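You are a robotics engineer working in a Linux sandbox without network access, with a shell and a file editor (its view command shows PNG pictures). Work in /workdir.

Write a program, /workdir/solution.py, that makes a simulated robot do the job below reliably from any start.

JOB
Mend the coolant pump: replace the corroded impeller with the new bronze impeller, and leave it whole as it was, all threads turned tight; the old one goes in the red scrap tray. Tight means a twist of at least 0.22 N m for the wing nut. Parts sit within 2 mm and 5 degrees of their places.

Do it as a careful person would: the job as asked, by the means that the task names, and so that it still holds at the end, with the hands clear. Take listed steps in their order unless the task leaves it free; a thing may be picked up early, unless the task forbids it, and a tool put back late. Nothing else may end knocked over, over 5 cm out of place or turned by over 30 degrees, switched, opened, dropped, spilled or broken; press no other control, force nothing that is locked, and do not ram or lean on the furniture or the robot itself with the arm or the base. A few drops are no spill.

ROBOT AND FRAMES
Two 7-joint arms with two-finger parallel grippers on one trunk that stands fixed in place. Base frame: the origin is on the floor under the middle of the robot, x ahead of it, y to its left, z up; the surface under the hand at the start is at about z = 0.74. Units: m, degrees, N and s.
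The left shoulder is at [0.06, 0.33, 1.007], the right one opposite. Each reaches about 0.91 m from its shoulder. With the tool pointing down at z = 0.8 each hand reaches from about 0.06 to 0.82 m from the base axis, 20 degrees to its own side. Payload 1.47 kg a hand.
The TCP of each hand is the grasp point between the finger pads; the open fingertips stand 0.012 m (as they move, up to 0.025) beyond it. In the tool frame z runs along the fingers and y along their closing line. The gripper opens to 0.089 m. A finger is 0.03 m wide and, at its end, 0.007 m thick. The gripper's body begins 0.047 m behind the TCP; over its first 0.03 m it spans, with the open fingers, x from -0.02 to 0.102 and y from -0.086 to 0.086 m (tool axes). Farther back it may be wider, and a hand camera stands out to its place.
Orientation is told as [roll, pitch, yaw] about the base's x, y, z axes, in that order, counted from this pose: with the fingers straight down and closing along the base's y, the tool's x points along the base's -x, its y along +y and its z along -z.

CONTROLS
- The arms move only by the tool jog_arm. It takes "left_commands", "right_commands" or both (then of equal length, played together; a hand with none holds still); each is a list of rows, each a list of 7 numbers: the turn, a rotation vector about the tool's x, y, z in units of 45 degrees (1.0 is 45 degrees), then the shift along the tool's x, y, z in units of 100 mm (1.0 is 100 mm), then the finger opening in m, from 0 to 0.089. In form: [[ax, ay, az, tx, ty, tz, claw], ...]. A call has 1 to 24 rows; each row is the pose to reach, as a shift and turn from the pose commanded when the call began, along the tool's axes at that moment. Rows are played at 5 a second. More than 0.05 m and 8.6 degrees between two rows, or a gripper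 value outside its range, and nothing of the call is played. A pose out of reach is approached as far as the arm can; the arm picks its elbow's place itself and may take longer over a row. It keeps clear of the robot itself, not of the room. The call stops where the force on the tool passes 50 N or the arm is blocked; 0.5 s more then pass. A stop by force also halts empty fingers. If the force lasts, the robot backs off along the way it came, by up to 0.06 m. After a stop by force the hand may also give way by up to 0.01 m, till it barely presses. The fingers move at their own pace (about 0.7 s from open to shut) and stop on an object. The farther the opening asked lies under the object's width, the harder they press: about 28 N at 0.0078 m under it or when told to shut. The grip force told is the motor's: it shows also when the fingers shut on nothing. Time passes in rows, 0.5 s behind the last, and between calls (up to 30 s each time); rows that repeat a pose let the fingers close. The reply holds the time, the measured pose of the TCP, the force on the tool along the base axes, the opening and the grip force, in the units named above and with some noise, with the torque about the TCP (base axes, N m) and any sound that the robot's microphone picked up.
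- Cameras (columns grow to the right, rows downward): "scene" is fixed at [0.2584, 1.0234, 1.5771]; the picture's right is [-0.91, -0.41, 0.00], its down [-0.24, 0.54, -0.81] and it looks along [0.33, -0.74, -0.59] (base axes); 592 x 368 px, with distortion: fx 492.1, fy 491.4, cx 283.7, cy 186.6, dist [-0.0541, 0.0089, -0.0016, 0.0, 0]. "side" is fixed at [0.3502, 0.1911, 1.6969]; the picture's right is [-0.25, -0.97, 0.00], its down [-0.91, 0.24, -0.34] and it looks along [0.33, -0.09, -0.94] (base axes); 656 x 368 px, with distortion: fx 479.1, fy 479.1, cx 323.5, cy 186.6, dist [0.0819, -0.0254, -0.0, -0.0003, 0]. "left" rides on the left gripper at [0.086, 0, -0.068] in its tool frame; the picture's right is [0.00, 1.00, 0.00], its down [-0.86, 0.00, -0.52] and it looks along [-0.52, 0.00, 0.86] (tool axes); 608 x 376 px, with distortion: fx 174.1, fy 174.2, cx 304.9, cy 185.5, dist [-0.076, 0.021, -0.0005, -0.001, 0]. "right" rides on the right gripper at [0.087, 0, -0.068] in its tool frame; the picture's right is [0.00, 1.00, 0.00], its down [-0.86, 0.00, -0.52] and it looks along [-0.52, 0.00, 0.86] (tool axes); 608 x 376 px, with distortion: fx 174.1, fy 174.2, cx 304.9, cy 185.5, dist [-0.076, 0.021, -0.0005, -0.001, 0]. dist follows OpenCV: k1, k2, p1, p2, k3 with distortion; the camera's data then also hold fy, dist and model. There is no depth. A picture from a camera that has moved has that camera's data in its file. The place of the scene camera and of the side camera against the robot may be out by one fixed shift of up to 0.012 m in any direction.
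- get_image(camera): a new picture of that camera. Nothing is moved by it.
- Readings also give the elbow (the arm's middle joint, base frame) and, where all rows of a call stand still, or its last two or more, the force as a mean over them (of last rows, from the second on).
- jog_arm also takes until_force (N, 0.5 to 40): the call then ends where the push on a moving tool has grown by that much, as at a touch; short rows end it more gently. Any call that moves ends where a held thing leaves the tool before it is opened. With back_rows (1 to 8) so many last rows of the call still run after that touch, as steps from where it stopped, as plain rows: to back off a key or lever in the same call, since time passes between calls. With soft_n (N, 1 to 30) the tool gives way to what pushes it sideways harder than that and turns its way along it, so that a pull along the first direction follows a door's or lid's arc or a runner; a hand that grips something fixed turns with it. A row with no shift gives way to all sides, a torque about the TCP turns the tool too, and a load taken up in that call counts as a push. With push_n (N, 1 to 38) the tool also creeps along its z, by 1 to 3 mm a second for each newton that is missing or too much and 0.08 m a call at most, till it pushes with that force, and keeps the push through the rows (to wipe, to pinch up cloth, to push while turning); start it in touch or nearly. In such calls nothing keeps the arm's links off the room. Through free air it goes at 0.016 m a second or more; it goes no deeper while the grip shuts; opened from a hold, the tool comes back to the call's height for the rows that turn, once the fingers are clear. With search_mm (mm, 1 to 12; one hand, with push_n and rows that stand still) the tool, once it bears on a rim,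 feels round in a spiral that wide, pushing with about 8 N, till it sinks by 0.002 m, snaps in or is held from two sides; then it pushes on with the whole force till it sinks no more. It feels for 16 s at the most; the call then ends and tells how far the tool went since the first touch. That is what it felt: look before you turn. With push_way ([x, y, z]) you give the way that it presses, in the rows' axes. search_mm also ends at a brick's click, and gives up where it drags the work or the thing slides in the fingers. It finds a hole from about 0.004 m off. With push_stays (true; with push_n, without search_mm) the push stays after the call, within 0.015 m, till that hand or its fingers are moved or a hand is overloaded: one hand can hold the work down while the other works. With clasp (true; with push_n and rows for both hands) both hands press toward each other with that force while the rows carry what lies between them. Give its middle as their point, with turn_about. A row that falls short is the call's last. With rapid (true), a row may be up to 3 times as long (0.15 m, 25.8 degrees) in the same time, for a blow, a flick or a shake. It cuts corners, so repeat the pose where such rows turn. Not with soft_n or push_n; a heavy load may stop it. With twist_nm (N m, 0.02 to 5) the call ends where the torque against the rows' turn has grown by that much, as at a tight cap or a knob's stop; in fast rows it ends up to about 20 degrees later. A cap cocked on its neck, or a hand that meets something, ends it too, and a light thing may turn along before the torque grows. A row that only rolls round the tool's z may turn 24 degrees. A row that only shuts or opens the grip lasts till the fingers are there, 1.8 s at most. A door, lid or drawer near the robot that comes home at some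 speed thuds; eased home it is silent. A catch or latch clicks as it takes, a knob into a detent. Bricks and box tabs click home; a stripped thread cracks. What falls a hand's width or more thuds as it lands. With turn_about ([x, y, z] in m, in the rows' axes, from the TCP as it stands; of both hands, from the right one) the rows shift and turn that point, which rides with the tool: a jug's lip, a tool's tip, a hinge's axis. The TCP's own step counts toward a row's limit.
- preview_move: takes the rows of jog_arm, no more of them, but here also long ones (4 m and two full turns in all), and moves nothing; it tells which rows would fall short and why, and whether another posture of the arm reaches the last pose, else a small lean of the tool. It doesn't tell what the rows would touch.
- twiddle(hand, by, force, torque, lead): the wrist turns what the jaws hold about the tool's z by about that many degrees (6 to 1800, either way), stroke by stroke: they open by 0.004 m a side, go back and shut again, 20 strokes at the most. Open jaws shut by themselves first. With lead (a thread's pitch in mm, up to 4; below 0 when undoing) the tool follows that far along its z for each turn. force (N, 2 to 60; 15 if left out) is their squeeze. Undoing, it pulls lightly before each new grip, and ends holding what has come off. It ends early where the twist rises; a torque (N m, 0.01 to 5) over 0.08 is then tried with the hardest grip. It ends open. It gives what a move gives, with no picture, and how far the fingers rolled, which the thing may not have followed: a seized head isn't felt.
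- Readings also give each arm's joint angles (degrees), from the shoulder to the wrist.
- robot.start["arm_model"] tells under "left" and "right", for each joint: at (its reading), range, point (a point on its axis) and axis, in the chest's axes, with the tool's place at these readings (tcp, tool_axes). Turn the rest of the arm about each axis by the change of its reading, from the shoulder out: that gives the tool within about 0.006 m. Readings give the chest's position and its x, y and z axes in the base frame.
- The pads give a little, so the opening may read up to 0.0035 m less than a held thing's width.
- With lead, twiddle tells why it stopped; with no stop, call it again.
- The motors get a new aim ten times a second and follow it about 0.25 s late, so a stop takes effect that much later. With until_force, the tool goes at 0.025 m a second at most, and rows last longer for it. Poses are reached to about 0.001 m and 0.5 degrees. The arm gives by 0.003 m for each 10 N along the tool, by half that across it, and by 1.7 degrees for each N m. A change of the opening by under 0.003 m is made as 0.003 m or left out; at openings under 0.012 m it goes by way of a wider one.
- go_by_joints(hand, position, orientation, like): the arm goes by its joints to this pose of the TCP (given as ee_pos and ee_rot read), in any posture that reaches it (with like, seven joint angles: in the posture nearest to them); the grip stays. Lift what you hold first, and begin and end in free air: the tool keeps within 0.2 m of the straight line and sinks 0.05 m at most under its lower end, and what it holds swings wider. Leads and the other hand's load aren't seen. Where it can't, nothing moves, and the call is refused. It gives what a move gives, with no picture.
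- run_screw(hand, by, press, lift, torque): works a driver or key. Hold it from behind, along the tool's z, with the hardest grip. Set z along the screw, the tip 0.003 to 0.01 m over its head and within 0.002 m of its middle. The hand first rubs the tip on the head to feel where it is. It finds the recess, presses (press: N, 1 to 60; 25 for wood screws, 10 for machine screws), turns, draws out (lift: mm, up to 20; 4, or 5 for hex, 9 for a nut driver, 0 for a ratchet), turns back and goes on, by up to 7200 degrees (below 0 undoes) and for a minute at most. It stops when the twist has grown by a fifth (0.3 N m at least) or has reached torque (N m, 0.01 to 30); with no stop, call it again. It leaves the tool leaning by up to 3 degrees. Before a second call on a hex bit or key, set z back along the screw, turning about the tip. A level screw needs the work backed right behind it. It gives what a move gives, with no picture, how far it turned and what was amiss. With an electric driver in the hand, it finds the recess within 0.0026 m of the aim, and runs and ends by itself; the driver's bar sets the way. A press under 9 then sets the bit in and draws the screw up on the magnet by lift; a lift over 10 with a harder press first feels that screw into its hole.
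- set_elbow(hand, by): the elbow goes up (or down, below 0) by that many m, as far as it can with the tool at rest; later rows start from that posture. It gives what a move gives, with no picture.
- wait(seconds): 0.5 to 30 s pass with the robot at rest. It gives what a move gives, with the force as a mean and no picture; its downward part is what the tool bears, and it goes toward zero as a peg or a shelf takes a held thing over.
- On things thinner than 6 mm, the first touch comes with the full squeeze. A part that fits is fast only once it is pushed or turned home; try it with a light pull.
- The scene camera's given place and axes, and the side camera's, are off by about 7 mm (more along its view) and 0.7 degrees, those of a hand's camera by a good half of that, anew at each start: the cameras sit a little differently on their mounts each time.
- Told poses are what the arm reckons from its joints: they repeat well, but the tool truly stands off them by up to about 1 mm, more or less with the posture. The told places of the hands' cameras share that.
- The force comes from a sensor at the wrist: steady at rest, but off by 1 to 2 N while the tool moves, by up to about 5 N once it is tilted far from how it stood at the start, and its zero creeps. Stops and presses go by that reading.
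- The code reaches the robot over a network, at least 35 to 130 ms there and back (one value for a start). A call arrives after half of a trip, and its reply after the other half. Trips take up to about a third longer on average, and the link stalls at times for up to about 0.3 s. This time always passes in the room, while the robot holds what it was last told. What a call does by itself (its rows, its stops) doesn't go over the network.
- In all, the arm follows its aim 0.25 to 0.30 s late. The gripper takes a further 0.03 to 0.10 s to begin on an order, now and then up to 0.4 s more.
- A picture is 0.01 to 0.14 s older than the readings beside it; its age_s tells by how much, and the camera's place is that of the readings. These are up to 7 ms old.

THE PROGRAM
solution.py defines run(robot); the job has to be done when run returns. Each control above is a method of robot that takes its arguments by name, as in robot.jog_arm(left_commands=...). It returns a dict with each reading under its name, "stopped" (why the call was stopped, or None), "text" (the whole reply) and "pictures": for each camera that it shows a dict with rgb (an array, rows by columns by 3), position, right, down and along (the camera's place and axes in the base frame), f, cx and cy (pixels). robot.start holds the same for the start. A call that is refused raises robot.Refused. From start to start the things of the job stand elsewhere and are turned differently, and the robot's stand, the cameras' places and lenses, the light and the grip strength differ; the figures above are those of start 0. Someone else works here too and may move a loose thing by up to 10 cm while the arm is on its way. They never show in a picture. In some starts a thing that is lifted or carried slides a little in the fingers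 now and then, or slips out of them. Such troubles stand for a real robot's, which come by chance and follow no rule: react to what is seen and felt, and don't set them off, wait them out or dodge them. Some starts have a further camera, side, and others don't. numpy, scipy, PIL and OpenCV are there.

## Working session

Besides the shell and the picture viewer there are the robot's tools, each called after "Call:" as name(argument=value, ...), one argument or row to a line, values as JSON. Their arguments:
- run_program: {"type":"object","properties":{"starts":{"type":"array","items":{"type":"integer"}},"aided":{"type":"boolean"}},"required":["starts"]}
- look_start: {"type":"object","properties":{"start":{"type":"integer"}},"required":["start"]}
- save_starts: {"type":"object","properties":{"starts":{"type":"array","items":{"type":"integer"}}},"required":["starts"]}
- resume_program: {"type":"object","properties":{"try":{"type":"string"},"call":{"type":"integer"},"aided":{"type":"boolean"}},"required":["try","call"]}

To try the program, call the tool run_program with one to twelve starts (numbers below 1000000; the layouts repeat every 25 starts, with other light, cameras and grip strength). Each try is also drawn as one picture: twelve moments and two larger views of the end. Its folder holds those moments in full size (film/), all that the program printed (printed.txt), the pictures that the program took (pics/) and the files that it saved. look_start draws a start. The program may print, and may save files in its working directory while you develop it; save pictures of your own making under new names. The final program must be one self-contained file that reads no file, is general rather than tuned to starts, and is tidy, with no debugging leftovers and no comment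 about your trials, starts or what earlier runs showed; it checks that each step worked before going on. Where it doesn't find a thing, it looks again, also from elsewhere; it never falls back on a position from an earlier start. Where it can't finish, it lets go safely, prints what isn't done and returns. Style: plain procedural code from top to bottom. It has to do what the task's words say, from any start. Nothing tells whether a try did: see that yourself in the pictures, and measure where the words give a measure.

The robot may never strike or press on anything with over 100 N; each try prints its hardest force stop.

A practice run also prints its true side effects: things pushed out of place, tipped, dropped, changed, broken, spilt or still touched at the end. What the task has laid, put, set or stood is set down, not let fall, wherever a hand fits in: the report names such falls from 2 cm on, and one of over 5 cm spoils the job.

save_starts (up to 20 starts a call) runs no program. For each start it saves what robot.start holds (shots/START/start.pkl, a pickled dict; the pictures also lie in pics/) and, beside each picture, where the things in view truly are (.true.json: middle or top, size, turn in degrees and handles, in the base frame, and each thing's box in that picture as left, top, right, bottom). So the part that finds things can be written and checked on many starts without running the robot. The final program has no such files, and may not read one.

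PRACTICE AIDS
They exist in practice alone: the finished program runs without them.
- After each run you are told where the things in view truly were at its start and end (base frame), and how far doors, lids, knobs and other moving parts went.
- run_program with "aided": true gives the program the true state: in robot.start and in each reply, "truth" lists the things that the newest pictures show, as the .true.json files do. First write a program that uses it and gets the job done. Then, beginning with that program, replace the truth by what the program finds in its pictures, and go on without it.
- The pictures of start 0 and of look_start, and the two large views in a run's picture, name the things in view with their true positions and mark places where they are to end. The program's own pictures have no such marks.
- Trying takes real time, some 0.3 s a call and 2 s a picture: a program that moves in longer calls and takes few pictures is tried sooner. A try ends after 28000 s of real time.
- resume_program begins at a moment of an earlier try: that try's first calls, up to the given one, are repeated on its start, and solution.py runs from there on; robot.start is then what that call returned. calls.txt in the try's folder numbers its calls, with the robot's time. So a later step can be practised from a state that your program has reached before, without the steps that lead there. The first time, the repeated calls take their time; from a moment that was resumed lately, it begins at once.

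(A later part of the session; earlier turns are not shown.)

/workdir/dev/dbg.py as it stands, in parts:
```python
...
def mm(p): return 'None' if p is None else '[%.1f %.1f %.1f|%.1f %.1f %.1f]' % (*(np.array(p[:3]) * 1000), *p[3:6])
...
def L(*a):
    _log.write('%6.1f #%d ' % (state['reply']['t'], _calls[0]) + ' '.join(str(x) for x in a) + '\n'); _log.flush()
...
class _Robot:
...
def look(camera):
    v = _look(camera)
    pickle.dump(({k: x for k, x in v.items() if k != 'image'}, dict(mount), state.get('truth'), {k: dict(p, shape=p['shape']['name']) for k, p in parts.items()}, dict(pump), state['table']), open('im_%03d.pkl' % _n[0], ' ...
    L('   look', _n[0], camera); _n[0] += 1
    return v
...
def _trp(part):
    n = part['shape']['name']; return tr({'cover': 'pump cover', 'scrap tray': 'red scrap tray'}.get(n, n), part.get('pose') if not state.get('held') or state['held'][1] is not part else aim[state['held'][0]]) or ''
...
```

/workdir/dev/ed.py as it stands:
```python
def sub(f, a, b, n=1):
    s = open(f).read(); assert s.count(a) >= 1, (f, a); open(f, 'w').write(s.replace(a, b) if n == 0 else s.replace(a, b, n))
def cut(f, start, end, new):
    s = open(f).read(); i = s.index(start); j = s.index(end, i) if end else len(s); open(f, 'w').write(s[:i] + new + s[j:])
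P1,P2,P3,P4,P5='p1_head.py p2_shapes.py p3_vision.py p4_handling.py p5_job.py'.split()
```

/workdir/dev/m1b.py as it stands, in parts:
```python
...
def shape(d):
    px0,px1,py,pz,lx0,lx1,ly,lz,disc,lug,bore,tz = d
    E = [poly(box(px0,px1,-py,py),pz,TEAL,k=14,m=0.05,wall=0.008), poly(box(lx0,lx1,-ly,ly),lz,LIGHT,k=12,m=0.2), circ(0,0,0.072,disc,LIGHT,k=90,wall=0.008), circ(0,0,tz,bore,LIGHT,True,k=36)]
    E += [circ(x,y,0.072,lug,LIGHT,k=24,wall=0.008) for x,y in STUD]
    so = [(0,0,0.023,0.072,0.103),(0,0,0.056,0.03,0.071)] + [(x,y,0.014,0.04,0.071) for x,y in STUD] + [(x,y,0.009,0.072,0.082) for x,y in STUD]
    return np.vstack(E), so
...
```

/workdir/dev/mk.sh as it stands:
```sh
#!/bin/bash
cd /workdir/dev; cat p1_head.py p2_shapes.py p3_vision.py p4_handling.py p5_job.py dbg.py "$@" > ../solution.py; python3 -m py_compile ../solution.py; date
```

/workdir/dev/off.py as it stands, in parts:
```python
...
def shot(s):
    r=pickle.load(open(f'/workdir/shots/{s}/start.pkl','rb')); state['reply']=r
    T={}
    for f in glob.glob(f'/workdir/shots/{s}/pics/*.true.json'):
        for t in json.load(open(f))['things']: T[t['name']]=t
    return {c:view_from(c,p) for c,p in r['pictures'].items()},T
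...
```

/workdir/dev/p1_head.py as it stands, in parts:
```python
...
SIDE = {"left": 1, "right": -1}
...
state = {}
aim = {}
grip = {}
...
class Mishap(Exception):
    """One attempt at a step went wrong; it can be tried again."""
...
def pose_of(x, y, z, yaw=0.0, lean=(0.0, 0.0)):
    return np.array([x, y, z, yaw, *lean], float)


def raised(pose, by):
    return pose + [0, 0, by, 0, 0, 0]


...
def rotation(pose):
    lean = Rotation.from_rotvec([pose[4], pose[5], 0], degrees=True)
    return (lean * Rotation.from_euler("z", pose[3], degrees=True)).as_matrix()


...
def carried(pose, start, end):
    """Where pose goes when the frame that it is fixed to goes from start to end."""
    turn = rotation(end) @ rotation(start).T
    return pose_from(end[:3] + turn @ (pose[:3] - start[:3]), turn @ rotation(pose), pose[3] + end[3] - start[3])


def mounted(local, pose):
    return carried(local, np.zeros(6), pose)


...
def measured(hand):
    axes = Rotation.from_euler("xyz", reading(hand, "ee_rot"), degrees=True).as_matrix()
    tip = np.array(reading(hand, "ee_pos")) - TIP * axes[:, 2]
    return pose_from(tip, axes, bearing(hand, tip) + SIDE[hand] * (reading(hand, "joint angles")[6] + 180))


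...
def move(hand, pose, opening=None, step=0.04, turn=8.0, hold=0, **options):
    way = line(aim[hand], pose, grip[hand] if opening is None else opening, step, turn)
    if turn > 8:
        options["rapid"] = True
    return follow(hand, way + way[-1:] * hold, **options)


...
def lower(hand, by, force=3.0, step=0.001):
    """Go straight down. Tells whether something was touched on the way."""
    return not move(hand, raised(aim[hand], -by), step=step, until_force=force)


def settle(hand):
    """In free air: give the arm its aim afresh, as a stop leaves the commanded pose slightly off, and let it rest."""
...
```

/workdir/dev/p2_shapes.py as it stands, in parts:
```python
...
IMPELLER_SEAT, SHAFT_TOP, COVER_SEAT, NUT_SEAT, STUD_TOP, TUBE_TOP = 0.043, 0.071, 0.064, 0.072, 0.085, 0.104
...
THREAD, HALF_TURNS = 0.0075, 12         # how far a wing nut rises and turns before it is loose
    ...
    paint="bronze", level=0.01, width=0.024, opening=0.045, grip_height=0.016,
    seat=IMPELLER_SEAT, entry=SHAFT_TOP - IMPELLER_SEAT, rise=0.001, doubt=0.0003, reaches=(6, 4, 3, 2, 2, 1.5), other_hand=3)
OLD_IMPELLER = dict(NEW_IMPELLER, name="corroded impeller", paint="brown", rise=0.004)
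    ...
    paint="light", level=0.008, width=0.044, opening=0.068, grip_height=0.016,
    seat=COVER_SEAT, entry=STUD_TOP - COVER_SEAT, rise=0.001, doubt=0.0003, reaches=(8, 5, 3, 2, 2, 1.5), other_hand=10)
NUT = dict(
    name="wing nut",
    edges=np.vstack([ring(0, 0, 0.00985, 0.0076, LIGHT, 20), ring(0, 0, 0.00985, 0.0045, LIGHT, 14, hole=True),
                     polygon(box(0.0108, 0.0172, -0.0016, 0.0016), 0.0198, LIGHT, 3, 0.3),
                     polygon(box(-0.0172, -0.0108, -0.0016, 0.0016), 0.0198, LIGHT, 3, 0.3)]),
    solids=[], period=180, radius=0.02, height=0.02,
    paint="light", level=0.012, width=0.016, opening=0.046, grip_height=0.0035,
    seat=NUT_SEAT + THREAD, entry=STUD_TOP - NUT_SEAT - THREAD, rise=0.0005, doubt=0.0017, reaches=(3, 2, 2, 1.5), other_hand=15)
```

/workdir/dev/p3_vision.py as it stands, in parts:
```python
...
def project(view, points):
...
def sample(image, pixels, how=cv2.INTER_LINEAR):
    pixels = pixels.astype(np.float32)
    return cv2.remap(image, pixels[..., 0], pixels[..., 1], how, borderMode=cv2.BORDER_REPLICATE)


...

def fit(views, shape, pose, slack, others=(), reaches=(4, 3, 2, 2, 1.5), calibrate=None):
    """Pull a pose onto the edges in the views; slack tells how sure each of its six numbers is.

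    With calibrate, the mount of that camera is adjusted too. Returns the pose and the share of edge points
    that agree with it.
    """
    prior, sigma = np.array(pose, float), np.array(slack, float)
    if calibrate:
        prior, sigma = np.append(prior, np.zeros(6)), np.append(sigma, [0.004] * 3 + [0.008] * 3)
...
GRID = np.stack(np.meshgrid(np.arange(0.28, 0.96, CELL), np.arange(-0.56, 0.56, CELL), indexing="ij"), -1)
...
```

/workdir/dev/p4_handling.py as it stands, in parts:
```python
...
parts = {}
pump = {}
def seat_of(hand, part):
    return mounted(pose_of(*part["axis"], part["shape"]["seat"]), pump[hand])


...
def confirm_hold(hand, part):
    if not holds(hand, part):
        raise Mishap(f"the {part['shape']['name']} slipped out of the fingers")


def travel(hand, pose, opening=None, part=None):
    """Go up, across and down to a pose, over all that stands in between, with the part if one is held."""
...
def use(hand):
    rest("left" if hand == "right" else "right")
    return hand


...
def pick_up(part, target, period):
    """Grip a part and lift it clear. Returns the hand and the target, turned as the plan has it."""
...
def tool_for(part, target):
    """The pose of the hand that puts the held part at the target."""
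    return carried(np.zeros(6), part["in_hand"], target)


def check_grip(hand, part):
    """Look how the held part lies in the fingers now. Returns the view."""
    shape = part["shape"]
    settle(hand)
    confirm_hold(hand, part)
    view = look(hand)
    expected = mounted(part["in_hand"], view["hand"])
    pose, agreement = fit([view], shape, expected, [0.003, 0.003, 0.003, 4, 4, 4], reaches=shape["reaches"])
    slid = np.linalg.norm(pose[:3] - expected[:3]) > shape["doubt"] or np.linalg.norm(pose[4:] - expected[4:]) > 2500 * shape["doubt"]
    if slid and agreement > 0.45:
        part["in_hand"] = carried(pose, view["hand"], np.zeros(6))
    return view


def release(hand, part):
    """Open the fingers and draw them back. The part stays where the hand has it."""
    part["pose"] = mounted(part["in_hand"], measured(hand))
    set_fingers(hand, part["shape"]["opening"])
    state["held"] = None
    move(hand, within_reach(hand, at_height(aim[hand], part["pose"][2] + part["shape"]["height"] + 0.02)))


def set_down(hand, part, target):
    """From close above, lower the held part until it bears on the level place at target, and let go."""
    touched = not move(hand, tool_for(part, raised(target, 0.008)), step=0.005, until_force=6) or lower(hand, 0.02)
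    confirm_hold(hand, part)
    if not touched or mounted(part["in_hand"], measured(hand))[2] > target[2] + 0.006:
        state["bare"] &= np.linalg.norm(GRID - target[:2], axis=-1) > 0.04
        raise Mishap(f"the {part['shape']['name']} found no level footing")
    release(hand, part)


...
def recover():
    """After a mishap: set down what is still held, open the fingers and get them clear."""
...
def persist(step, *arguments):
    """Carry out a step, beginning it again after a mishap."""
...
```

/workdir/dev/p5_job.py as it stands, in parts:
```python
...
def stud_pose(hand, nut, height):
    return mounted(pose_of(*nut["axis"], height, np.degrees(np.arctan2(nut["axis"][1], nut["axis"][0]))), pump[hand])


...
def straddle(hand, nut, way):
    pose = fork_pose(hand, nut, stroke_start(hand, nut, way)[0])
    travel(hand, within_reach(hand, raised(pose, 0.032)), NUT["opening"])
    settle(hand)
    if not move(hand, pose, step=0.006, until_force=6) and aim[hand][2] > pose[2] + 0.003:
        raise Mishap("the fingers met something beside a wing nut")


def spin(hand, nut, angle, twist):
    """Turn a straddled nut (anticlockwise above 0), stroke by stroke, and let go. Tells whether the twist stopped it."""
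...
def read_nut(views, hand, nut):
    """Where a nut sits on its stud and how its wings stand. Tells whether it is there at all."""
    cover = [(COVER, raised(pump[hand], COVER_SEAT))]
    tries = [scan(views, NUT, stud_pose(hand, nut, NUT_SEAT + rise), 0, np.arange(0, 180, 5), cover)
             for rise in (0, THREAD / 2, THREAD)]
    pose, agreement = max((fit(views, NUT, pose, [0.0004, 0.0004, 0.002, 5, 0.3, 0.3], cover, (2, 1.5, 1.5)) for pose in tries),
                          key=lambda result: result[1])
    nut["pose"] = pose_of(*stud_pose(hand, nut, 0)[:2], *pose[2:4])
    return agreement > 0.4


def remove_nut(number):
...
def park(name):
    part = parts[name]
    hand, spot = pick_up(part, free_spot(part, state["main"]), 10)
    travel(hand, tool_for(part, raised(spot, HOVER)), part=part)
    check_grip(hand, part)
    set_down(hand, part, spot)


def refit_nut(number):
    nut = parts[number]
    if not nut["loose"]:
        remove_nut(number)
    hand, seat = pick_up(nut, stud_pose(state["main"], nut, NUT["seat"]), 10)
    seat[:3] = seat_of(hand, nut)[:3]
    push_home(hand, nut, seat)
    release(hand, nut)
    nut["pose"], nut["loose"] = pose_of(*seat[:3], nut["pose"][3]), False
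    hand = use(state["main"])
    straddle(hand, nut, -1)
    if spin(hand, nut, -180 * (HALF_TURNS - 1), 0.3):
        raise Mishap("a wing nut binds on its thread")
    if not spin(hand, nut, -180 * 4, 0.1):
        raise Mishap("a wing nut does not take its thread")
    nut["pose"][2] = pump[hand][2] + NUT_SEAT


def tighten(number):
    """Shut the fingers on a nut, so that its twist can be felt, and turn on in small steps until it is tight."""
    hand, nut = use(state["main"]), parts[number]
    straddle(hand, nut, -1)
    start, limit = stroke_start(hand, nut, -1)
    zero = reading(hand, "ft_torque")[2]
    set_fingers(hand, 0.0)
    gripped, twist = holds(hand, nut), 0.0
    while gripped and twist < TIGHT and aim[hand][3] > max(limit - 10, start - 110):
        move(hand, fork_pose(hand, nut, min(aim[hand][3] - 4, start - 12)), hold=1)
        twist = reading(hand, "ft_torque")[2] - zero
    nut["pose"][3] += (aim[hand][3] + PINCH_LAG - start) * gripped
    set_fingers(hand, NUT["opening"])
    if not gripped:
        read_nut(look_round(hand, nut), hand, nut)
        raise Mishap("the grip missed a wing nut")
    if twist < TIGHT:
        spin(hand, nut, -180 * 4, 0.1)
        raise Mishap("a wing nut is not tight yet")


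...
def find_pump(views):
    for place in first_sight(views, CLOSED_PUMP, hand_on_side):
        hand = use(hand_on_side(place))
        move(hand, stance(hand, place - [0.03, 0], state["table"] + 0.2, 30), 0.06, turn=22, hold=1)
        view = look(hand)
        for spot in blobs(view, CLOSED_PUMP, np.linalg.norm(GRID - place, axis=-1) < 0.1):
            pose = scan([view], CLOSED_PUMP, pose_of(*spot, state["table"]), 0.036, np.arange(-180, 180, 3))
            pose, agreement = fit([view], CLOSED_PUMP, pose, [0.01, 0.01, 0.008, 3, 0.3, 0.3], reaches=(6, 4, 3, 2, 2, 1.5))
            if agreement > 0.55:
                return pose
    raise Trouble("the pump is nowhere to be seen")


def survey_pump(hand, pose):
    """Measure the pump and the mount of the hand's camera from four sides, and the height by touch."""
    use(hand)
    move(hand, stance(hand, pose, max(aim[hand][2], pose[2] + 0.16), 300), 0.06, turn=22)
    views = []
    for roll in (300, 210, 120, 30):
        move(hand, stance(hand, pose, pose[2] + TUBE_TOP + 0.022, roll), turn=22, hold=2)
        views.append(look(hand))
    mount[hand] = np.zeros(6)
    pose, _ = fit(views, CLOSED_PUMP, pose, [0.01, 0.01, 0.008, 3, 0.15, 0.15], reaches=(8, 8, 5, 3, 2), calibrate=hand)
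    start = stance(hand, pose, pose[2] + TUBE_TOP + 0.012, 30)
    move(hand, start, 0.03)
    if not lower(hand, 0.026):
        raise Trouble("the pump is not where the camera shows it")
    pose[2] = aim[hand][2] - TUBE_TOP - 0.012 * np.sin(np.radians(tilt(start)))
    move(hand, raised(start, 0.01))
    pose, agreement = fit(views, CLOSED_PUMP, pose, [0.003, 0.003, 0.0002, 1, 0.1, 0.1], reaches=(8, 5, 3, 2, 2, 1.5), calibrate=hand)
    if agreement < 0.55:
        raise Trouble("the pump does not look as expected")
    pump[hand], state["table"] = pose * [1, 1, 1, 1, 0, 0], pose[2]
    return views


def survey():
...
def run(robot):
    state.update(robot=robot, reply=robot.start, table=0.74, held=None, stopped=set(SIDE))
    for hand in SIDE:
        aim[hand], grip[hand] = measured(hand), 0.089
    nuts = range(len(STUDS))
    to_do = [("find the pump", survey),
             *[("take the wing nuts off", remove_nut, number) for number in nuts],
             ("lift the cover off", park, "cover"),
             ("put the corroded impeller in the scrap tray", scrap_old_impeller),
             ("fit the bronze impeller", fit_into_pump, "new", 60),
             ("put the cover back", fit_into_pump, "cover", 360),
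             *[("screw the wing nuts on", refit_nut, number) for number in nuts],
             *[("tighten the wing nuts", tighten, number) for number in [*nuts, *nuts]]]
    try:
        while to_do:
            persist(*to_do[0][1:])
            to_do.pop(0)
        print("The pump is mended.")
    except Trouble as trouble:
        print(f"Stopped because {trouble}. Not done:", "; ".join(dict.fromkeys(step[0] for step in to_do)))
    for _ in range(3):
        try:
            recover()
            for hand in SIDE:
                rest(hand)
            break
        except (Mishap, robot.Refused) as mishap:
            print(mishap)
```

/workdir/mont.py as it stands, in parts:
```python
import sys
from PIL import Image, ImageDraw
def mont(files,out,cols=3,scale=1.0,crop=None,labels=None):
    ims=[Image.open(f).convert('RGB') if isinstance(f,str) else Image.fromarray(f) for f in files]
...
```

```bash
cd /workdir/dev && python3 - <<'EOF'
from ed import *
cut(P5, 'def refit_nut(', 'def tighten(', '''def put_on_stud(hand, nut, seat):
    """Lower the held nut over its stud, and feel from two sides that the stud is in its bore before letting go."""
    travel(hand, tool_for(nut, raised(seat, NUT["entry"] + 0.008)), part=nut)
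    settle(hand)
    lower(hand, NUT["entry"] + 0.012)
    middle, along, stops = raised(aim[hand], 0.001), pose_of(*rotation(aim[hand])[:2, 0], 0), []
    for way in (1, -1):
        move(hand, middle)
        free = move(hand, middle + way * 0.0045 * along, step=0.001, until_force=3)
        confirm_hold(hand, nut)
        if free:
            raise Mishap("a wing nut does not go over its stud")
        stops.append(aim[hand])
    move(hand, np.mean(stops, 0))
    lower(hand, 0.003)
    release(hand, nut)
    nut["pose"], nut["loose"] = pose_of(*seat[:3], nut["pose"][3]), False


def refit_nut(number):
    """Spin a nut down to just above the cover, which would tip if one nut bore on it alone."""
    nut = parts[number]
    if not nut["loose"]:
        remove_nut(number)
    hand, seat = pick_up(nut, stud_pose(state["main"], nut, NUT["seat"]), 10)
    seat[:3] = seat_of(hand, nut)[:3]
    put_on_stud(hand, nut, seat)
    hand, top = use(state["main"]), nut["pose"][3]
    straddle(hand, nut, -1)
    spin(hand, nut, 55 - 180 * HALF_TURNS, 0.3)
    if top - nut["pose"][3] < 180 * (HALF_TURNS - 2):
        raise Mishap("a wing nut binds on its thread")
    nut["pose"][2], nut["doubtful"] = pump[hand][2] + NUT_SEAT, False


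def make_snug(number):
    nut = parts[number]
    if nut["doubtful"]:
        refit_nut(number)
    hand = use(state["main"])
    straddle(hand, nut, -1)
    nut["snug"] = spin(hand, nut, -180 * 4, 0.1)
    if not nut["snug"]:
        nut["doubtful"] = True
        raise Mishap("a wing nut does not take its thread")


''')
sub(P5, '''    hand, nut = use(state["main"]), parts[number]
    straddle(hand, nut, -1)
    start, limit''', '''    hand, nut = use(state["main"]), parts[number]
    if not nut["snug"]:
        make_snug(number)
    straddle(hand, nut, -1)
    start, limit''')
sub(P5, '''        spin(hand, nut, -180 * 4, 0.1)
        raise Mishap("a wing nut is not tight yet")''', '''        nut["snug"] = False
        raise Mishap("a wing nut is not tight yet")''')
sub(P5, '''             *[("tighten the wing nuts", tighten''', '''             *[("tighten the wing nuts", make_snug, number) for number in nuts],
             *[("tighten the wing nuts", tighten''')
sub(P5, '''    check_grip(hand, part)
    set_down(hand, part, spot)''', '''    check_grip(hand, part)
    set_down(hand, part, spot)''')
cut(P4, 'def check_grip(', 'def release(', '''def check_grip(hand, part):
    """Look how the held part lies in the fingers now; a nut mirrors too much there to be measured. Returns the view."""
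    settle(hand)
    confirm_hold(hand, part)
    view = look(hand)
    if part["shape"] is not NUT:
        expected = mounted(part["in_hand"], view["hand"])
        fits = [fit([view], part["shape"], raised(expected, -slide), [0.003, 0.003, 0.003, 4, 4, 4], reaches=WIDE)
                for slide in (0, 0.005, 0.01)]
        pose, agreement = max(fits, key=lambda result: result[1])
        if agreement > 0.4:
            part["in_hand"] = carried(pose, view["hand"], np.zeros(6))
    return view


''')
sub(P3, '''def fit(views, shape, pose, slack, others=(), reaches=(4, 3, 2, 2, 1.5), calibrate=None):''', '''NARROW, MEDIUM, WIDE = (2, 1.5, 1.5), (4, 3, 2, 2, 1.5), (8, 5, 3, 2, 2, 1.5)     # pixels searched, round by round


def fit(views, shape, pose, slack, others=(), reaches=MEDIUM, calibrate=None):''')
sub(P4, 'reaches=(6, 4, 3, 2, 2, 1.5)', 'reaches=WIDE')
sub(P5, 'reaches=(6, 4, 3, 2, 2, 1.5)', 'reaches=WIDE')
sub(P5, 'reaches=(8, 5, 3, 2, 2, 1.5)', 'reaches=WIDE')
sub(P5, 'reaches=(8, 8, 5, 3, 2)', 'reaches=(8, *WIDE)')
sub(P5, 'cover, (2, 1.5, 1.5))', 'cover, NARROW)')
sub(P2, ' doubt=0.0003, reaches=(6, 4, 3, 2, 2, 1.5),', '')
sub(P2, ' doubt=0.0003, reaches=(8, 5, 3, 2, 2, 1.5),', '')
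sub(P2, ' doubt=0.0017, reaches=(3, 2, 2, 1.5),', '')
sub(P2, 'grip_height=0.0035', 'grip_height=0.002')
sub(P4, '''    if not touched or mounted(part["in_hand"], measured(hand))[2] > target[2] + 0.006:''', '''    if not touched or mounted(part["in_hand"], measured(hand))[2] > target[2] + 0.008:''')
sub(P4, 'raised(target, 0.008)), step=0.005, until_force=6)', 'raised(target, 0.01)), step=0.005, until_force=6)')
sub(P4, 'or lower(hand, 0.02)', 'or lower(hand, 0.022)')
EOF
cat > t.py <<'EOF'
exec(open('off.py').read())
names=set()
for s in range(25):
    V,T=shot(s); names|=set(T)
    p=T['pump cover']['centre']
    print(s,p[:2],[(k,t.get('centre'),t.get('size'),t.get('yaw')) for k,t in T.items() if k not in('pump cover','wing nut','bronze impeller','corroded impeller','red scrap tray','scrap top')])
print(names)
EOF
python3 -W ignore t.py | cut -c1-400
```

```text
0 [0.671, 0.13] [('scrap', None, [0.134, 0.134], -102.0)]
1 [0.671, 0.13] [('scrap', None, [0.134, 0.134], -83.0)]
2 [0.622, -0.02] [('scrap', None, [0.134, 0.134], -96.0)]
3 [0.672, -0.07] [('scrap', None, [0.134, 0.134], -95.0)]
4 [0.622, -0.07] [('scrap', None, [0.134, 0.134], -114.0)]
5 [0.672, -0.02] [('scrap', None, [0.134, 0.134], -78.0)]
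6 [0.622, -0.02] [('scrap', None, [0.134, 0.134], -101.0)]
7 [0.621, 0.08] [('scrap', None, [0.134, 0.134], -67.0)]
8 [0.621, 0.08] [('scrap', None, [0.134, 0.134], -81.0)]
9 [0.621, 0.03] [('scrap', None, [0.134, 0.134], -79.0)]
10 [0.621, -0.07] [('scrap', None, [0.134, 0.134], -62.0)]
11 [0.621, 0.08] [('scrap', None, [0.134, 0.134], -105.0)]
12 [0.671, 0.08] [('scrap', None, [0.134, 0.134], -61.0)]
13 [0.621, 0.03] [('scrap', None, [0.134, 0.134], -84.0)]
14 [0.671, 0.03] [('scrap', None, [0.134, 0.134], -83.0)]
15 [0.621, 0.13] [('scrap', None, [0.134, 0.134], -75.0)]
16 [0.622, -0.02] [('scrap', None, [0.134, 0.134], -121.0)]
17 [0.621, 0.03] [('scrap', None, [0.134, 0.134], -117.0)]
18 [0.672, -0.07] [('scrap', None, [0.134, 0.134], -76.0)]
19 [0.621, 0.03] [('scrap', None, [0.134, 0.134], -100.0)]
20 [0.621, 0.08] [('scrap', None, [0.134, 0.134], -92.0)]
21 [0.621, -0.02] [('scrap', None, [0.134, 0.134], -55.0)]
22 [0.672, -0.07] [('scrap', None, [0.134, 0.134], -101.0)]
23 [0.621, 0.08] [('scrap', None, [0.134, 0.134], -71.0)]
24 [0.621, 0.08] [('scrap', None, [0.134, 0.134], -53.0)]
{'bronze impeller', 'pump cover', 'wing nut', 'red scrap tray', 'corroded impeller', 'scrap'}
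```

```bash
cd /workdir/dev && cat > t.py <<'EOF'
exec(open('off.py').read())
ims=[]
for s in (0,1,2,3,4,7,12,14,15,16,21,22):
    V,T=shot(s); v=V.get('side',V['scene'])
    P=np.dstack([GRID,np.full(GRID.shape[:2],0.74)])
    G=np.stack(np.meshgrid(np.arange(1.1,0.28,-0.0025),np.arange(0.55,-0.55,-0.0025),indexing='ij'),-1)
    a=sample(v['image'],project(v,np.dstack([G,np.full(G.shape[:2],0.74)]))).clip(0,255).astype(np.uint8)
    for x in np.arange(0.4,1.1,0.1): a[int((1.1-x)/0.0025),::6]=(255,255,0)
    ims.append(a)
mont(ims,'/workdir/v/a.png',4,labels=[str(s) for s in (0,1,2,3,4,7,12,14,15,16,21,22)])
EOF
python3 -W ignore t.py
```

```text
(no output)
```

View /workdir/v/a.png

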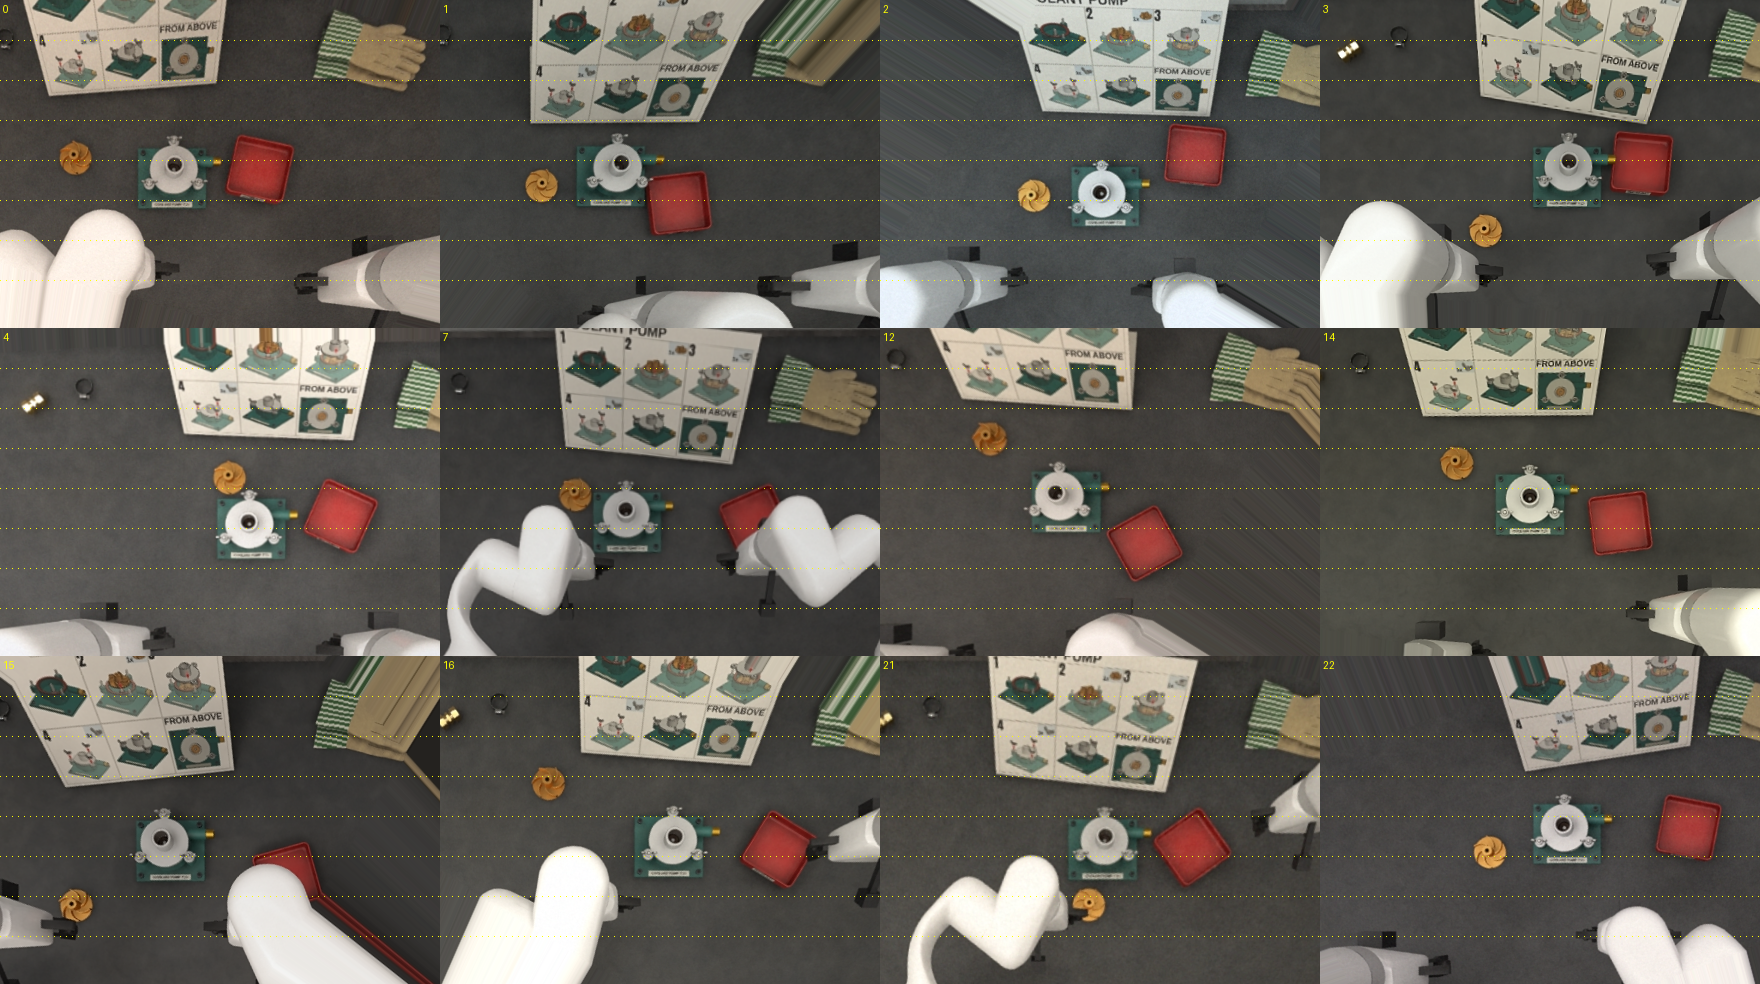

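```bash
cd /workdir/dev && cat > inj.py <<'EOF'
_rng = np.random.default_rng(int(_time.time() * 1000) % 100000)
_armed = [None]
_follow = follow
def follow(hand, way, **o):
    if state['held'] and state['held'][0] == hand and _armed[0] is not None and grip[hand] == 0 and way[-1][1] == 0:
        d = np.cumsum([np.linalg.norm(b[0][:3] - a[0][:3]) for a, b in zip([(aim[hand], 0)] + way, way)])
        if d[-1] > _armed[0]:
            k = int(np.argmax(d > _armed[0])); _armed[0] = None; part = state['held'][1]
            w = way[:k] + [(p, part['shape']['width'] + 0.008) for p, _ in (way + way[-1:] * 2)[k:k + 2]]
            o.pop('until_force', None)
            _follow(hand, w, **o); _follow(hand, [(aim[hand], 0.0)] * 3)
            L('DROP', part['shape']['name'], 'at', mm(mounted(part['in_hand'], way[k][0])), '->', _trp(part), 'pump', mm(pump[hand]))
            return False
        _armed[0] -= d[-1]
    return _follow(hand, way, **o)
def arm_drop():
    _armed[0] = _rng.choice([_rng.uniform(0.012, 0.03), _rng.uniform(0.03, 0.25)])
EOF
cat > e16.py <<'EOF'
def shuttle(k):
    nut = parts[k]
    if not nut['loose']:
        park(k)
    else:
        hand, seat = pick_up(nut, stud_pose(state["main"], nut, NUT["seat"]), 10)
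        seat[:3] = seat_of(hand, nut)[:3]
        put_on_stud(hand, nut, seat)
        L('ONSTUD', _trp(nut))
def run(robot):
    state['truth'] = robot.start.get('truth') or []
    state.update(robot=_Robot(robot), reply=robot.start, table=0.74, held=None, stopped=set(SIDE))
    for hand in SIDE:
        aim[hand], grip[hand] = measured(hand), 0.089
    survey()
    for k in _rng.permutation(3)[:2]:
        k = int(k)
        try:
            persist(remove_nut, k)
            for n in range(12):
                if state['reply']['t'] > 800: return
                if n: arm_drop()
                persist(shuttle, k); _armed[0] = None
        except Trouble as e:
            L('TROUBLE', e); _armed[0] = None; parts[k]['fallen'] = False; recover()
EOF
./mk.sh inj.py e16.py
```

```text
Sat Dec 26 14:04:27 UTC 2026
```

Call:
run_program(
  starts=[0,1,2,3,4,5,7,12,14,15,16,22],
  aided=true,
)

```text
start 0: the program ran to its end; ended at 696 s after 435 calls; force stops 0; side effects: none; picture: runs/022_start0/film.png
truly, at the start (base frame, m): bronze impeller middle [0.712, 0.372, 0.754], turned -107.0 degrees; pump cover middle [0.671, 0.13, 0.824], turned -90.0 degrees; wing nut middle [0.726, 0.13, 0.822], turned -90.0 degrees; wing nut middle [0.627, 0.187, 0.822], turned -90.0 degrees; wing nut middle [0.627, 0.073, 0.822], turned -90.0 degrees; corroded impeller middle [0.66, 0.13, 0.797], turned -90.0 degrees; scrap top [0.677, -0.083, 0.744], turned -102.0 degrees
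truly, at the end (base frame, m): bronze impeller middle [0.712, 0.372, 0.754], turned -107.0 degrees; pump cover middle [0.672, 0.13, 0.824], turned -90.0 degrees; wing nut middle [0.726, 0.13, 0.822], turned -90.0 degrees; wing nut middle [0.542, 0.123, 0.748], turned 125.0 degrees; wing nut middle [0.567, 0.112, 0.75], turned -97.0 degrees; corroded impeller middle [0.66, 0.13, 0.797], turned -90.0 degrees; scrap top [0.677, -0.083, 0.744], turned -102.0 degrees; red scrap tray middle [0.677, -0.083, 0.755], turned -102.0 degrees; leaflet middle [0.979, 0.236, 0.873], turned -86.0 degrees
the wing nut slipped out of the fingers; trying again
a wing nut does not go over its stud; trying again
the wing nut slipped out of the fingers; trying again
the wing nut slipped out of the fingers; trying again
the wing nut slipped out of the fingers; trying again
the wing nut slipped out of the fingers; trying again
a wing nut does not go over its stud; trying again
the wing nut slipped out of the fingers; trying again

start 1: the program ran to its end; ended at 554 s after 351 calls; force stops 0; side effects: none; picture: runs/022_start1/film.png
truly, at the start (base frame, m): bronze impeller middle [0.637, 0.302, 0.754], turned -11.0 degrees; pump cover middle [0.671, 0.13, 0.824], turned -90.0 degrees; wing nut middle [0.726, 0.13, 0.822], turned -90.0 degrees; wing nut middle [0.627, 0.187, 0.822], turned -90.0 degrees; wing nut middle [0.627, 0.073, 0.822], turned -90.0 degrees; corroded impeller middle [0.66, 0.13, 0.797], turned -90.0 degrees; scrap top [0.589, -0.033, 0.744], turned -83.0 degrees; red scrap tray middle [0.589, -0.033, 0.755], turned -83.0 degrees
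truly, at the end (base frame, m): bronze impeller middle [0.637, 0.302, 0.754], turned -11.0 degrees; pump cover middle [0.672, 0.13, 0.824], turned -90.0 degrees; wing nut middle [0.726, 0.13, 0.822], turned -90.0 degrees; wing nut middle [0.56, 0.2, 0.747], turned 157.0 degrees; wing nut middle [0.575, 0.094, 0.748], turned -8.0 degrees; corroded impeller middle [0.66, 0.13, 0.797], turned -90.0 degrees; scrap top [0.589, -0.033, 0.744], turned -83.0 degrees; red scrap tray middle [0.589, -0.033, 0.755], turned -83.0 degrees; leaflet middle [0.891, 0.12, 0.873], turned -89.0 degrees
the wing nut slipped out of the fingers; trying again
the wing nut slipped out of the fingers; trying again
the wing nut slipped out of the fingers; trying again
the wing nut slipped out of the fingers; trying again
the wing nut slipped out of the fingers; trying again

start 2: the program ran to its end; ended at 425 s after 242 calls; force stops 0; side effects: none; picture: runs/022_start2/film.png
truly, at the start (base frame, m): bronze impeller middle [0.612, 0.16, 0.754], turned -44.0 degrees; pump cover middle [0.622, -0.02, 0.824], turned -90.0 degrees; wing nut middle [0.676, -0.02, 0.822], turned -90.0 degrees; wing nut middle [0.577, 0.037, 0.822], turned -90.0 degrees; wing nut middle [0.577, -0.077, 0.822], turned -90.0 degrees; corroded impeller middle [0.61, -0.02, 0.797], turned -90.0 degrees; scrap top [0.71, -0.244, 0.744], turned -96.0 degrees; red scrap tray middle [0.71, -0.244, 0.755], turned -96.0 degrees
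truly, at the end (base frame, m): bronze impeller middle [0.612, 0.16, 0.754], turned -44.0 degrees; pump cover middle [0.621, -0.02, 0.824], turned -90.0 degrees; wing nut middle [0.605, -0.019, 0.845], turned -136.0 degrees; wing nut middle [0.471, 0.138, 0.748], turned 37.0 degrees; wing nut middle [0.577, -0.077, 0.822], turned -90.0 degrees; corroded impeller middle [0.61, -0.02, 0.797], turned -90.0 degrees; scrap top [0.71, -0.244, 0.744], turned -96.0 degrees; red scrap tray middle [0.71, -0.244, 0.755], turned -96.0 degrees; leaflet middle [0.914, -0.076, 0.873], turned -92.0 degrees
the wing nut slipped out of the fingers; trying again
the wing nut slipped out of the fingers; trying again
the wing nut slipped out of the fingers; trying again

start 3: the program ran to its end; ended at 579 s after 368 calls; force stops 0; side effects: none; picture: runs/022_start3/film.png
truly, at the start (base frame, m): bronze impeller middle [0.527, 0.133, 0.754], turned -95.0 degrees; pump cover middle [0.672, -0.07, 0.824], turned -90.0 degrees; wing nut middle [0.726, -0.07, 0.822], turned -90.0 degrees; wing nut middle [0.627, -0.013, 0.822], turned -90.0 degrees; wing nut middle [0.627, -0.127, 0.822], turned -90.0 degrees; corroded impeller middle [0.66, -0.07, 0.797], turned -90.0 degrees; scrap top [0.688, -0.251, 0.744], turned -95.0 degrees
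truly, at the end (base frame, m): bronze impeller middle [0.527, 0.133, 0.754], turned -95.0 degrees; pump cover middle [0.672, -0.07, 0.824], turned -90.0 degrees; wing nut middle [0.726, -0.07, 0.822], turned -90.0 degrees; wing nut middle [0.4, -0.071, 0.747], turned -152.0 degrees; wing nut middle [0.505, -0.111, 0.748], turned -13.0 degrees; corroded impeller middle [0.66, -0.07, 0.797], turned -90.0 degrees; scrap top [0.688, -0.251, 0.744], turned -95.0 degrees; red scrap tray middle [0.688, -0.251, 0.755], turned -95.0 degrees; leaflet middle [0.923, -0.077, 0.873], turned -100.0 degrees
the wing nut slipped out of the fingers; trying again
the wing nut slipped out of the fingers; trying again
the wing nut slipped out of the fingers; trying again
the wing nut slipped out of the fingers; trying again
the wing nut slipped out of the fingers; trying again
the wing nut slipped out of the fingers; trying again

start 4: the program ran to its end; ended at 724 s after 512 calls; force stops 0; side effects: none; picture: runs/022_start4/film.png
truly, at the start (base frame, m): bronze impeller middle [0.737, -0.015, 0.754], turned -109.0 degrees; pump cover middle [0.622, -0.07, 0.824], turned -90.0 degrees; wing nut middle [0.676, -0.07, 0.822], turned -90.0 degrees; wing nut middle [0.577, -0.013, 0.822], turned -90.0 degrees; wing nut middle [0.577, -0.127, 0.822], turned -90.0 degrees; corroded impeller middle [0.61, -0.07, 0.797], turned -90.0 degrees; scrap top [0.638, -0.288, 0.744], turned -114.0 degrees; red scrap tray middle [0.638, -0.288, 0.755], turned -114.0 degrees
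truly, at the end (base frame, m): bronze impeller middle [0.737, -0.015, 0.754], turned -109.0 degrees; pump cover middle [0.622, -0.07, 0.824], turned -90.0 degrees; wing nut middle [0.717, 0.007, 0.753], turned 154.0 degrees; wing nut middle [0.553, -0.019, 0.758], turned 43.0 degrees; wing nut middle [0.577, -0.127, 0.822], turned -90.0 degrees; corroded impeller middle [0.61, -0.07, 0.797], turned -90.0 degrees; scrap top [0.638, -0.288, 0.744], turned -114.0 degrees; red scrap tray middle [0.638, -0.288, 0.755], turned -114.0 degrees
the wing nut slipped out of the fingers; trying again
the wing nut slipped out of the fingers; trying again
the wing nut slipped out of the fingers; trying again
the wing nut slipped out of the fingers; trying again
the wing nut slipped out of the fingers; trying again
the wing nut slipped out of the fingers; trying again
the wing nut slipped out of the fingers; trying again
a wing nut does not go over its stud; trying again
the wing nut slipped out of the fingers; trying again

start 5: the program ran to its end; ended at 781 s after 530 calls; force stops 0; side effects: none; picture: runs/022_start5/film.png
truly, at the start (base frame, m): bronze impeller middle [0.706, 0.14, 0.754], turned -150.0 degrees; pump cover middle [0.672, -0.02, 0.824], turned -90.0 degrees; wing nut middle [0.726, -0.02, 0.822], turned -90.0 degrees; wing nut middle [0.627, 0.037, 0.822], turned -90.0 degrees; wing nut middle [0.627, -0.077, 0.822], turned -90.0 degrees; corroded impeller middle [0.66, -0.02, 0.797], turned -90.0 degrees; scrap top [0.681, -0.258, 0.744], turned -78.0 degrees
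truly, at the end (base frame, m): bronze impeller middle [0.706, 0.14, 0.754], turned -150.0 degrees; pump cover middle [0.671, -0.02, 0.824], turned -90.0 degrees; wing nut middle [0.692, -0.136, 0.75], turned 140.0 degrees; wing nut middle [0.627, 0.037, 0.822], turned -90.0 degrees; wing nut middle [0.562, -0.017, 0.748], turned 56.0 degrees; corroded impeller middle [0.66, -0.02, 0.797], turned -90.0 degrees; scrap top [0.681, -0.258, 0.744], turned -78.0 degrees; red scrap tray middle [0.681, -0.258, 0.755], turned -78.0 degrees
the wing nut slipped out of the fingers; trying again
the wing nut slipped out of the fingers; trying again
the wing nut slipped out of the fingers; trying again
the wing nut slipped out of the fingers; trying again
the wing nut slipped out of the fingers; trying again
the wing nut slipped out of the fingers; trying again
the wing nut slipped out of the fingers; trying again
the wing nut slipped out of the fingers; trying again
the wing nut slipped out of the fingers; trying again

start 7: the program ran to its end; ended at 562 s after 365 calls; force stops 0; side effects: none; picture: runs/022_start7/film.png
truly, at the start (base frame, m): bronze impeller middle [0.68, 0.21, 0.754], turned -72.0 degrees; pump cover middle [0.621, 0.08, 0.824], turned -90.0 degrees; wing nut middle [0.676, 0.08, 0.822], turned -90.0 degrees; wing nut middle [0.577, 0.137, 0.822], turned -90.0 degrees; wing nut middle [0.577, 0.023, 0.822], turned -90.0 degrees; corroded impeller middle [0.61, 0.08, 0.797], turned -90.0 degrees; scrap top [0.607, -0.238, 0.744], turned -67.0 degrees; red scrap tray middle [0.607, -0.238, 0.755], turned -67.0 degrees
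truly, at the end (base frame, m): bronze impeller middle [0.68, 0.21, 0.754], turned -72.0 degrees; pump cover middle [0.621, 0.08, 0.824], turned -90.0 degrees; wing nut middle [0.676, 0.08, 0.822], turned -90.0 degrees; wing nut middle [0.517, 0.101, 0.747], turned 79.0 degrees; wing nut middle [0.456, 0.149, 0.75], turned -172.0 degrees; corroded impeller middle [0.61, 0.08, 0.797], turned -90.0 degrees; scrap top [0.607, -0.238, 0.744], turned -67.0 degrees; leaflet middle [0.874, 0.015, 0.873], turned -96.0 degrees; red scrap tray middle [0.607, -0.238, 0.755], turned -67.0 degrees
the wing nut slipped out of the fingers; trying again
the wing nut slipped out of the fingers; trying again
the wing nut found no level footing; trying again
the wing nut slipped out of the fingers; trying again
the wing nut slipped out of the fingers; trying again
the wing nut slipped out of the fingers; trying again

start 12: the program ran to its end; ended at 832 s after 551 calls; force stops 0; side effects: none; picture: runs/022_start12/film.png
truly, at the start (base frame, m): bronze impeller middle [0.816, 0.27, 0.754], turned -81.0 degrees; pump cover middle [0.671, 0.08, 0.824], turned -90.0 degrees; wing nut middle [0.726, 0.08, 0.822], turned -90.0 degrees; wing nut middle [0.627, 0.137, 0.822], turned -90.0 degrees; wing nut middle [0.627, 0.023, 0.822], turned -90.0 degrees; corroded impeller middle [0.66, 0.08, 0.797], turned -90.0 degrees; scrap top [0.556, -0.115, 0.744], turned -61.0 degrees; red scrap tray middle [0.556, -0.115, 0.755], turned -61.0 degrees
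truly, at the end (base frame, m): bronze impeller middle [0.816, 0.27, 0.754], turned -81.0 degrees; pump cover middle [0.671, 0.08, 0.824], turned -90.0 degrees; wing nut middle [0.726, 0.08, 0.822], turned -90.0 degrees; wing nut middle [0.474, 0.159, 0.747], turned 26.0 degrees; wing nut middle [0.418, -0.073, 0.748], turned 37.0 degrees; corroded impeller middle [0.66, 0.08, 0.797], turned -90.0 degrees; scrap top [0.556, -0.115, 0.744], turned -61.0 degrees; red scrap tray middle [0.556, -0.115, 0.755], turned -61.0 degrees; leaflet middle [0.998, 0.123, 0.873], turned -94.0 degrees
a wing nut does not go over its stud; trying again
a wing nut does not go over its stud; trying again
the wing nut slipped out of the fingers; trying again
the wing nut slipped out of the fingers; trying again
a wing nut does not go over its stud; trying again
a wing nut does not go over its stud; trying again
a wing nut does not go over its stud; trying again
a wing nut does not go over its stud; trying again
a wing nut does not go over its stud; trying again
the wing nut slipped out of the fingers; trying again
the wing nut slipped out of the fingers; trying again
the wing nut slipped out of the fingers; trying again

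start 14: the program ran to its end; ended at 614 s after 383 calls; force stops 0; side effects: none; picture: runs/022_start14/film.png
truly, at the start (base frame, m): bronze impeller middle [0.763, 0.211, 0.754], turned 147.0 degrees; pump cover middle [0.671, 0.03, 0.824], turned -90.0 degrees; wing nut middle [0.726, 0.03, 0.822], turned -90.0 degrees; wing nut middle [0.627, 0.087, 0.822], turned -90.0 degrees; wing nut middle [0.627, -0.027, 0.822], turned -90.0 degrees; corroded impeller middle [0.66, 0.03, 0.797], turned -90.0 degrees; scrap top [0.61, -0.188, 0.744], turned -83.0 degrees; red scrap tray middle [0.61, -0.188, 0.755], turned -83.0 degrees
truly, at the end (base frame, m): bronze impeller middle [0.763, 0.211, 0.754], turned 147.0 degrees; pump cover middle [0.671, 0.03, 0.824], turned -90.0 degrees; wing nut middle [0.548, 0.01, 0.748], turned 110.0 degrees; wing nut middle [0.627, 0.087, 0.822], turned -90.0 degrees; wing nut middle [0.513, -0.031, 0.748], turned -147.0 degrees; corroded impeller middle [0.66, 0.03, 0.797], turned -90.0 degrees; scrap top [0.61, -0.188, 0.744], turned -83.0 degrees; red scrap tray middle [0.61, -0.188, 0.755], turned -83.0 degrees
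a wing nut does not go over its stud; trying again
a wing nut does not go over its stud; trying again
the wing nut slipped out of the fingers; trying again
the wing nut slipped out of the fingers; trying again
the wing nut slipped out of the fingers; trying again
the wing nut slipped out of the fingers; trying again

start 15: the program ran to its end; ended at 802 s after 573 calls; force stops 0; side effects: none; picture: runs/022_start15/film.png
truly, at the start (base frame, m): bronze impeller middle [0.476, 0.366, 0.754], turned -99.0 degrees; pump cover middle [0.621, 0.13, 0.824], turned -90.0 degrees; wing nut middle [0.676, 0.13, 0.822], turned -90.0 degrees; wing nut middle [0.577, 0.187, 0.822], turned -90.0 degrees; wing nut middle [0.577, 0.073, 0.822], turned -90.0 degrees; corroded impeller middle [0.61, 0.13, 0.797], turned -90.0 degrees; scrap top [0.539, -0.156, 0.744], turned -75.0 degrees; red scrap tray middle [0.539, -0.156, 0.755], turned -75.0 degrees
truly, at the end (base frame, m): bronze impeller middle [0.476, 0.366, 0.754], turned -99.0 degrees; pump cover middle [0.621, 0.13, 0.824], turned -90.0 degrees; wing nut middle [0.443, 0.108, 0.75], turned 5.0 degrees; wing nut middle [0.577, 0.187, 0.822], turned -90.0 degrees; wing nut middle [0.52, 0.078, 0.748], turned -82.0 degrees; corroded impeller middle [0.61, 0.13, 0.797], turned -90.0 degrees; scrap top [0.539, -0.156, 0.744], turned -75.0 degrees; red scrap tray middle [0.539, -0.156, 0.755], turned -75.0 degrees; leaflet middle [0.884, 0.19, 0.873], turned -85.0 degrees
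the wing nut slipped out of the fingers; trying again
the wing nut slipped out of the fingers; trying again
the wing nut slipped out of the fingers; trying again
the wing nut slipped out of the fingers; trying again
the wing nut slipped out of the fingers; trying again
the wing nut slipped out of the fingers; trying again
the wing nut slipped out of the fingers; trying again
the wing nut slipped out of the fingers; trying again
a wing nut does not go over its stud; trying again
a wing nut does not go over its stud; trying again
the wing nut slipped out of the fingers; trying again

start 16: the program ran to its end; ended at 639 s after 438 calls; force stops 0; side effects: none; picture: runs/022_start16/film.png
truly, at the start (base frame, m): bronze impeller middle [0.766, 0.278, 0.754], turned 38.0 degrees; pump cover middle [0.622, -0.02, 0.824], turned -90.0 degrees; wing nut middle [0.676, -0.02, 0.822], turned -90.0 degrees; wing nut middle [0.577, 0.037, 0.822], turned -90.0 degrees; wing nut middle [0.577, -0.077, 0.822], turned -90.0 degrees; corroded impeller middle [0.61, -0.02, 0.797], turned -90.0 degrees; scrap top [0.6, -0.287, 0.744], turned -121.0 degrees; red scrap tray middle [0.6, -0.287, 0.755], turned -121.0 degrees
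truly, at the end (base frame, m): bronze impeller middle [0.766, 0.278, 0.754], turned 38.0 degrees; pump cover middle [0.622, -0.02, 0.824], turned -90.0 degrees; wing nut middle [0.676, -0.02, 0.822], turned -90.0 degrees; wing nut middle [0.428, -0.001, 0.747], turned -28.0 degrees; wing nut middle [0.439, -0.056, 0.75], turned -3.0 degrees; corroded impeller middle [0.61, -0.02, 0.797], turned -90.0 degrees; scrap top [0.6, -0.287, 0.744], turned -121.0 degrees; red scrap tray middle [0.6, -0.287, 0.755], turned -121.0 degrees; leaflet middle [0.923, -0.019, 0.873], turned -94.0 degrees
the wing nut slipped out of the fingers; trying again
the wing nut slipped out of the fingers; trying again
the wing nut slipped out of the fingers; trying again
the wing nut slipped out of the fingers; trying again
the wing nut slipped out of the fingers; trying again
the wing nut slipped out of the fingers; trying again
the wing nut slipped out of the fingers; trying again
the wing nut slipped out of the fingers; trying again

start 22: the program ran to its end; ended at 660 s after 433 calls; force stops 0; side effects: none; picture: runs/022_start22/film.png
truly, at the start (base frame, m): bronze impeller middle [0.614, 0.125, 0.754], turned -105.0 degrees; pump cover middle [0.672, -0.07, 0.824], turned -90.0 degrees; wing nut middle [0.726, -0.07, 0.822], turned -90.0 degrees; wing nut middle [0.627, -0.013, 0.822], turned -90.0 degrees; wing nut middle [0.627, -0.127, 0.822], turned -90.0 degrees; corroded impeller middle [0.66, -0.07, 0.797], turned -90.0 degrees; scrap top [0.671, -0.372, 0.744], turned -101.0 degrees; red scrap tray middle [0.671, -0.372, 0.755], turned -101.0 degrees
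truly, at the end (base frame, m): bronze impeller middle [0.614, 0.125, 0.754], turned -105.0 degrees; pump cover middle [0.672, -0.07, 0.824], turned -90.0 degrees; wing nut middle [0.705, -0.066, 0.822], turned 110.0 degrees; wing nut middle [0.627, -0.013, 0.822], turned -90.0 degrees; wing nut middle [0.573, -0.045, 0.748], turned 10.0 degrees; corroded impeller middle [0.66, -0.07, 0.797], turned -90.0 degrees; scrap top [0.671, -0.372, 0.744], turned -101.0 degrees; leaflet middle [0.946, -0.157, 0.873], turned -81.0 degrees; red scrap tray middle [0.671, -0.372, 0.755], turned -101.0 degrees
the wing nut slipped out of the fingers; trying again
the wing nut slipped out of the fingers; trying again
the wing nut slipped out of the fingers; trying again
a wing nut does not go over its stud; trying again
the wing nut slipped out of the fingers; trying again
the wing nut slipped out of the fingers; trying again
a wing nut does not go over its stud; trying again
the wing nut slipped out of the fingers; trying again
```

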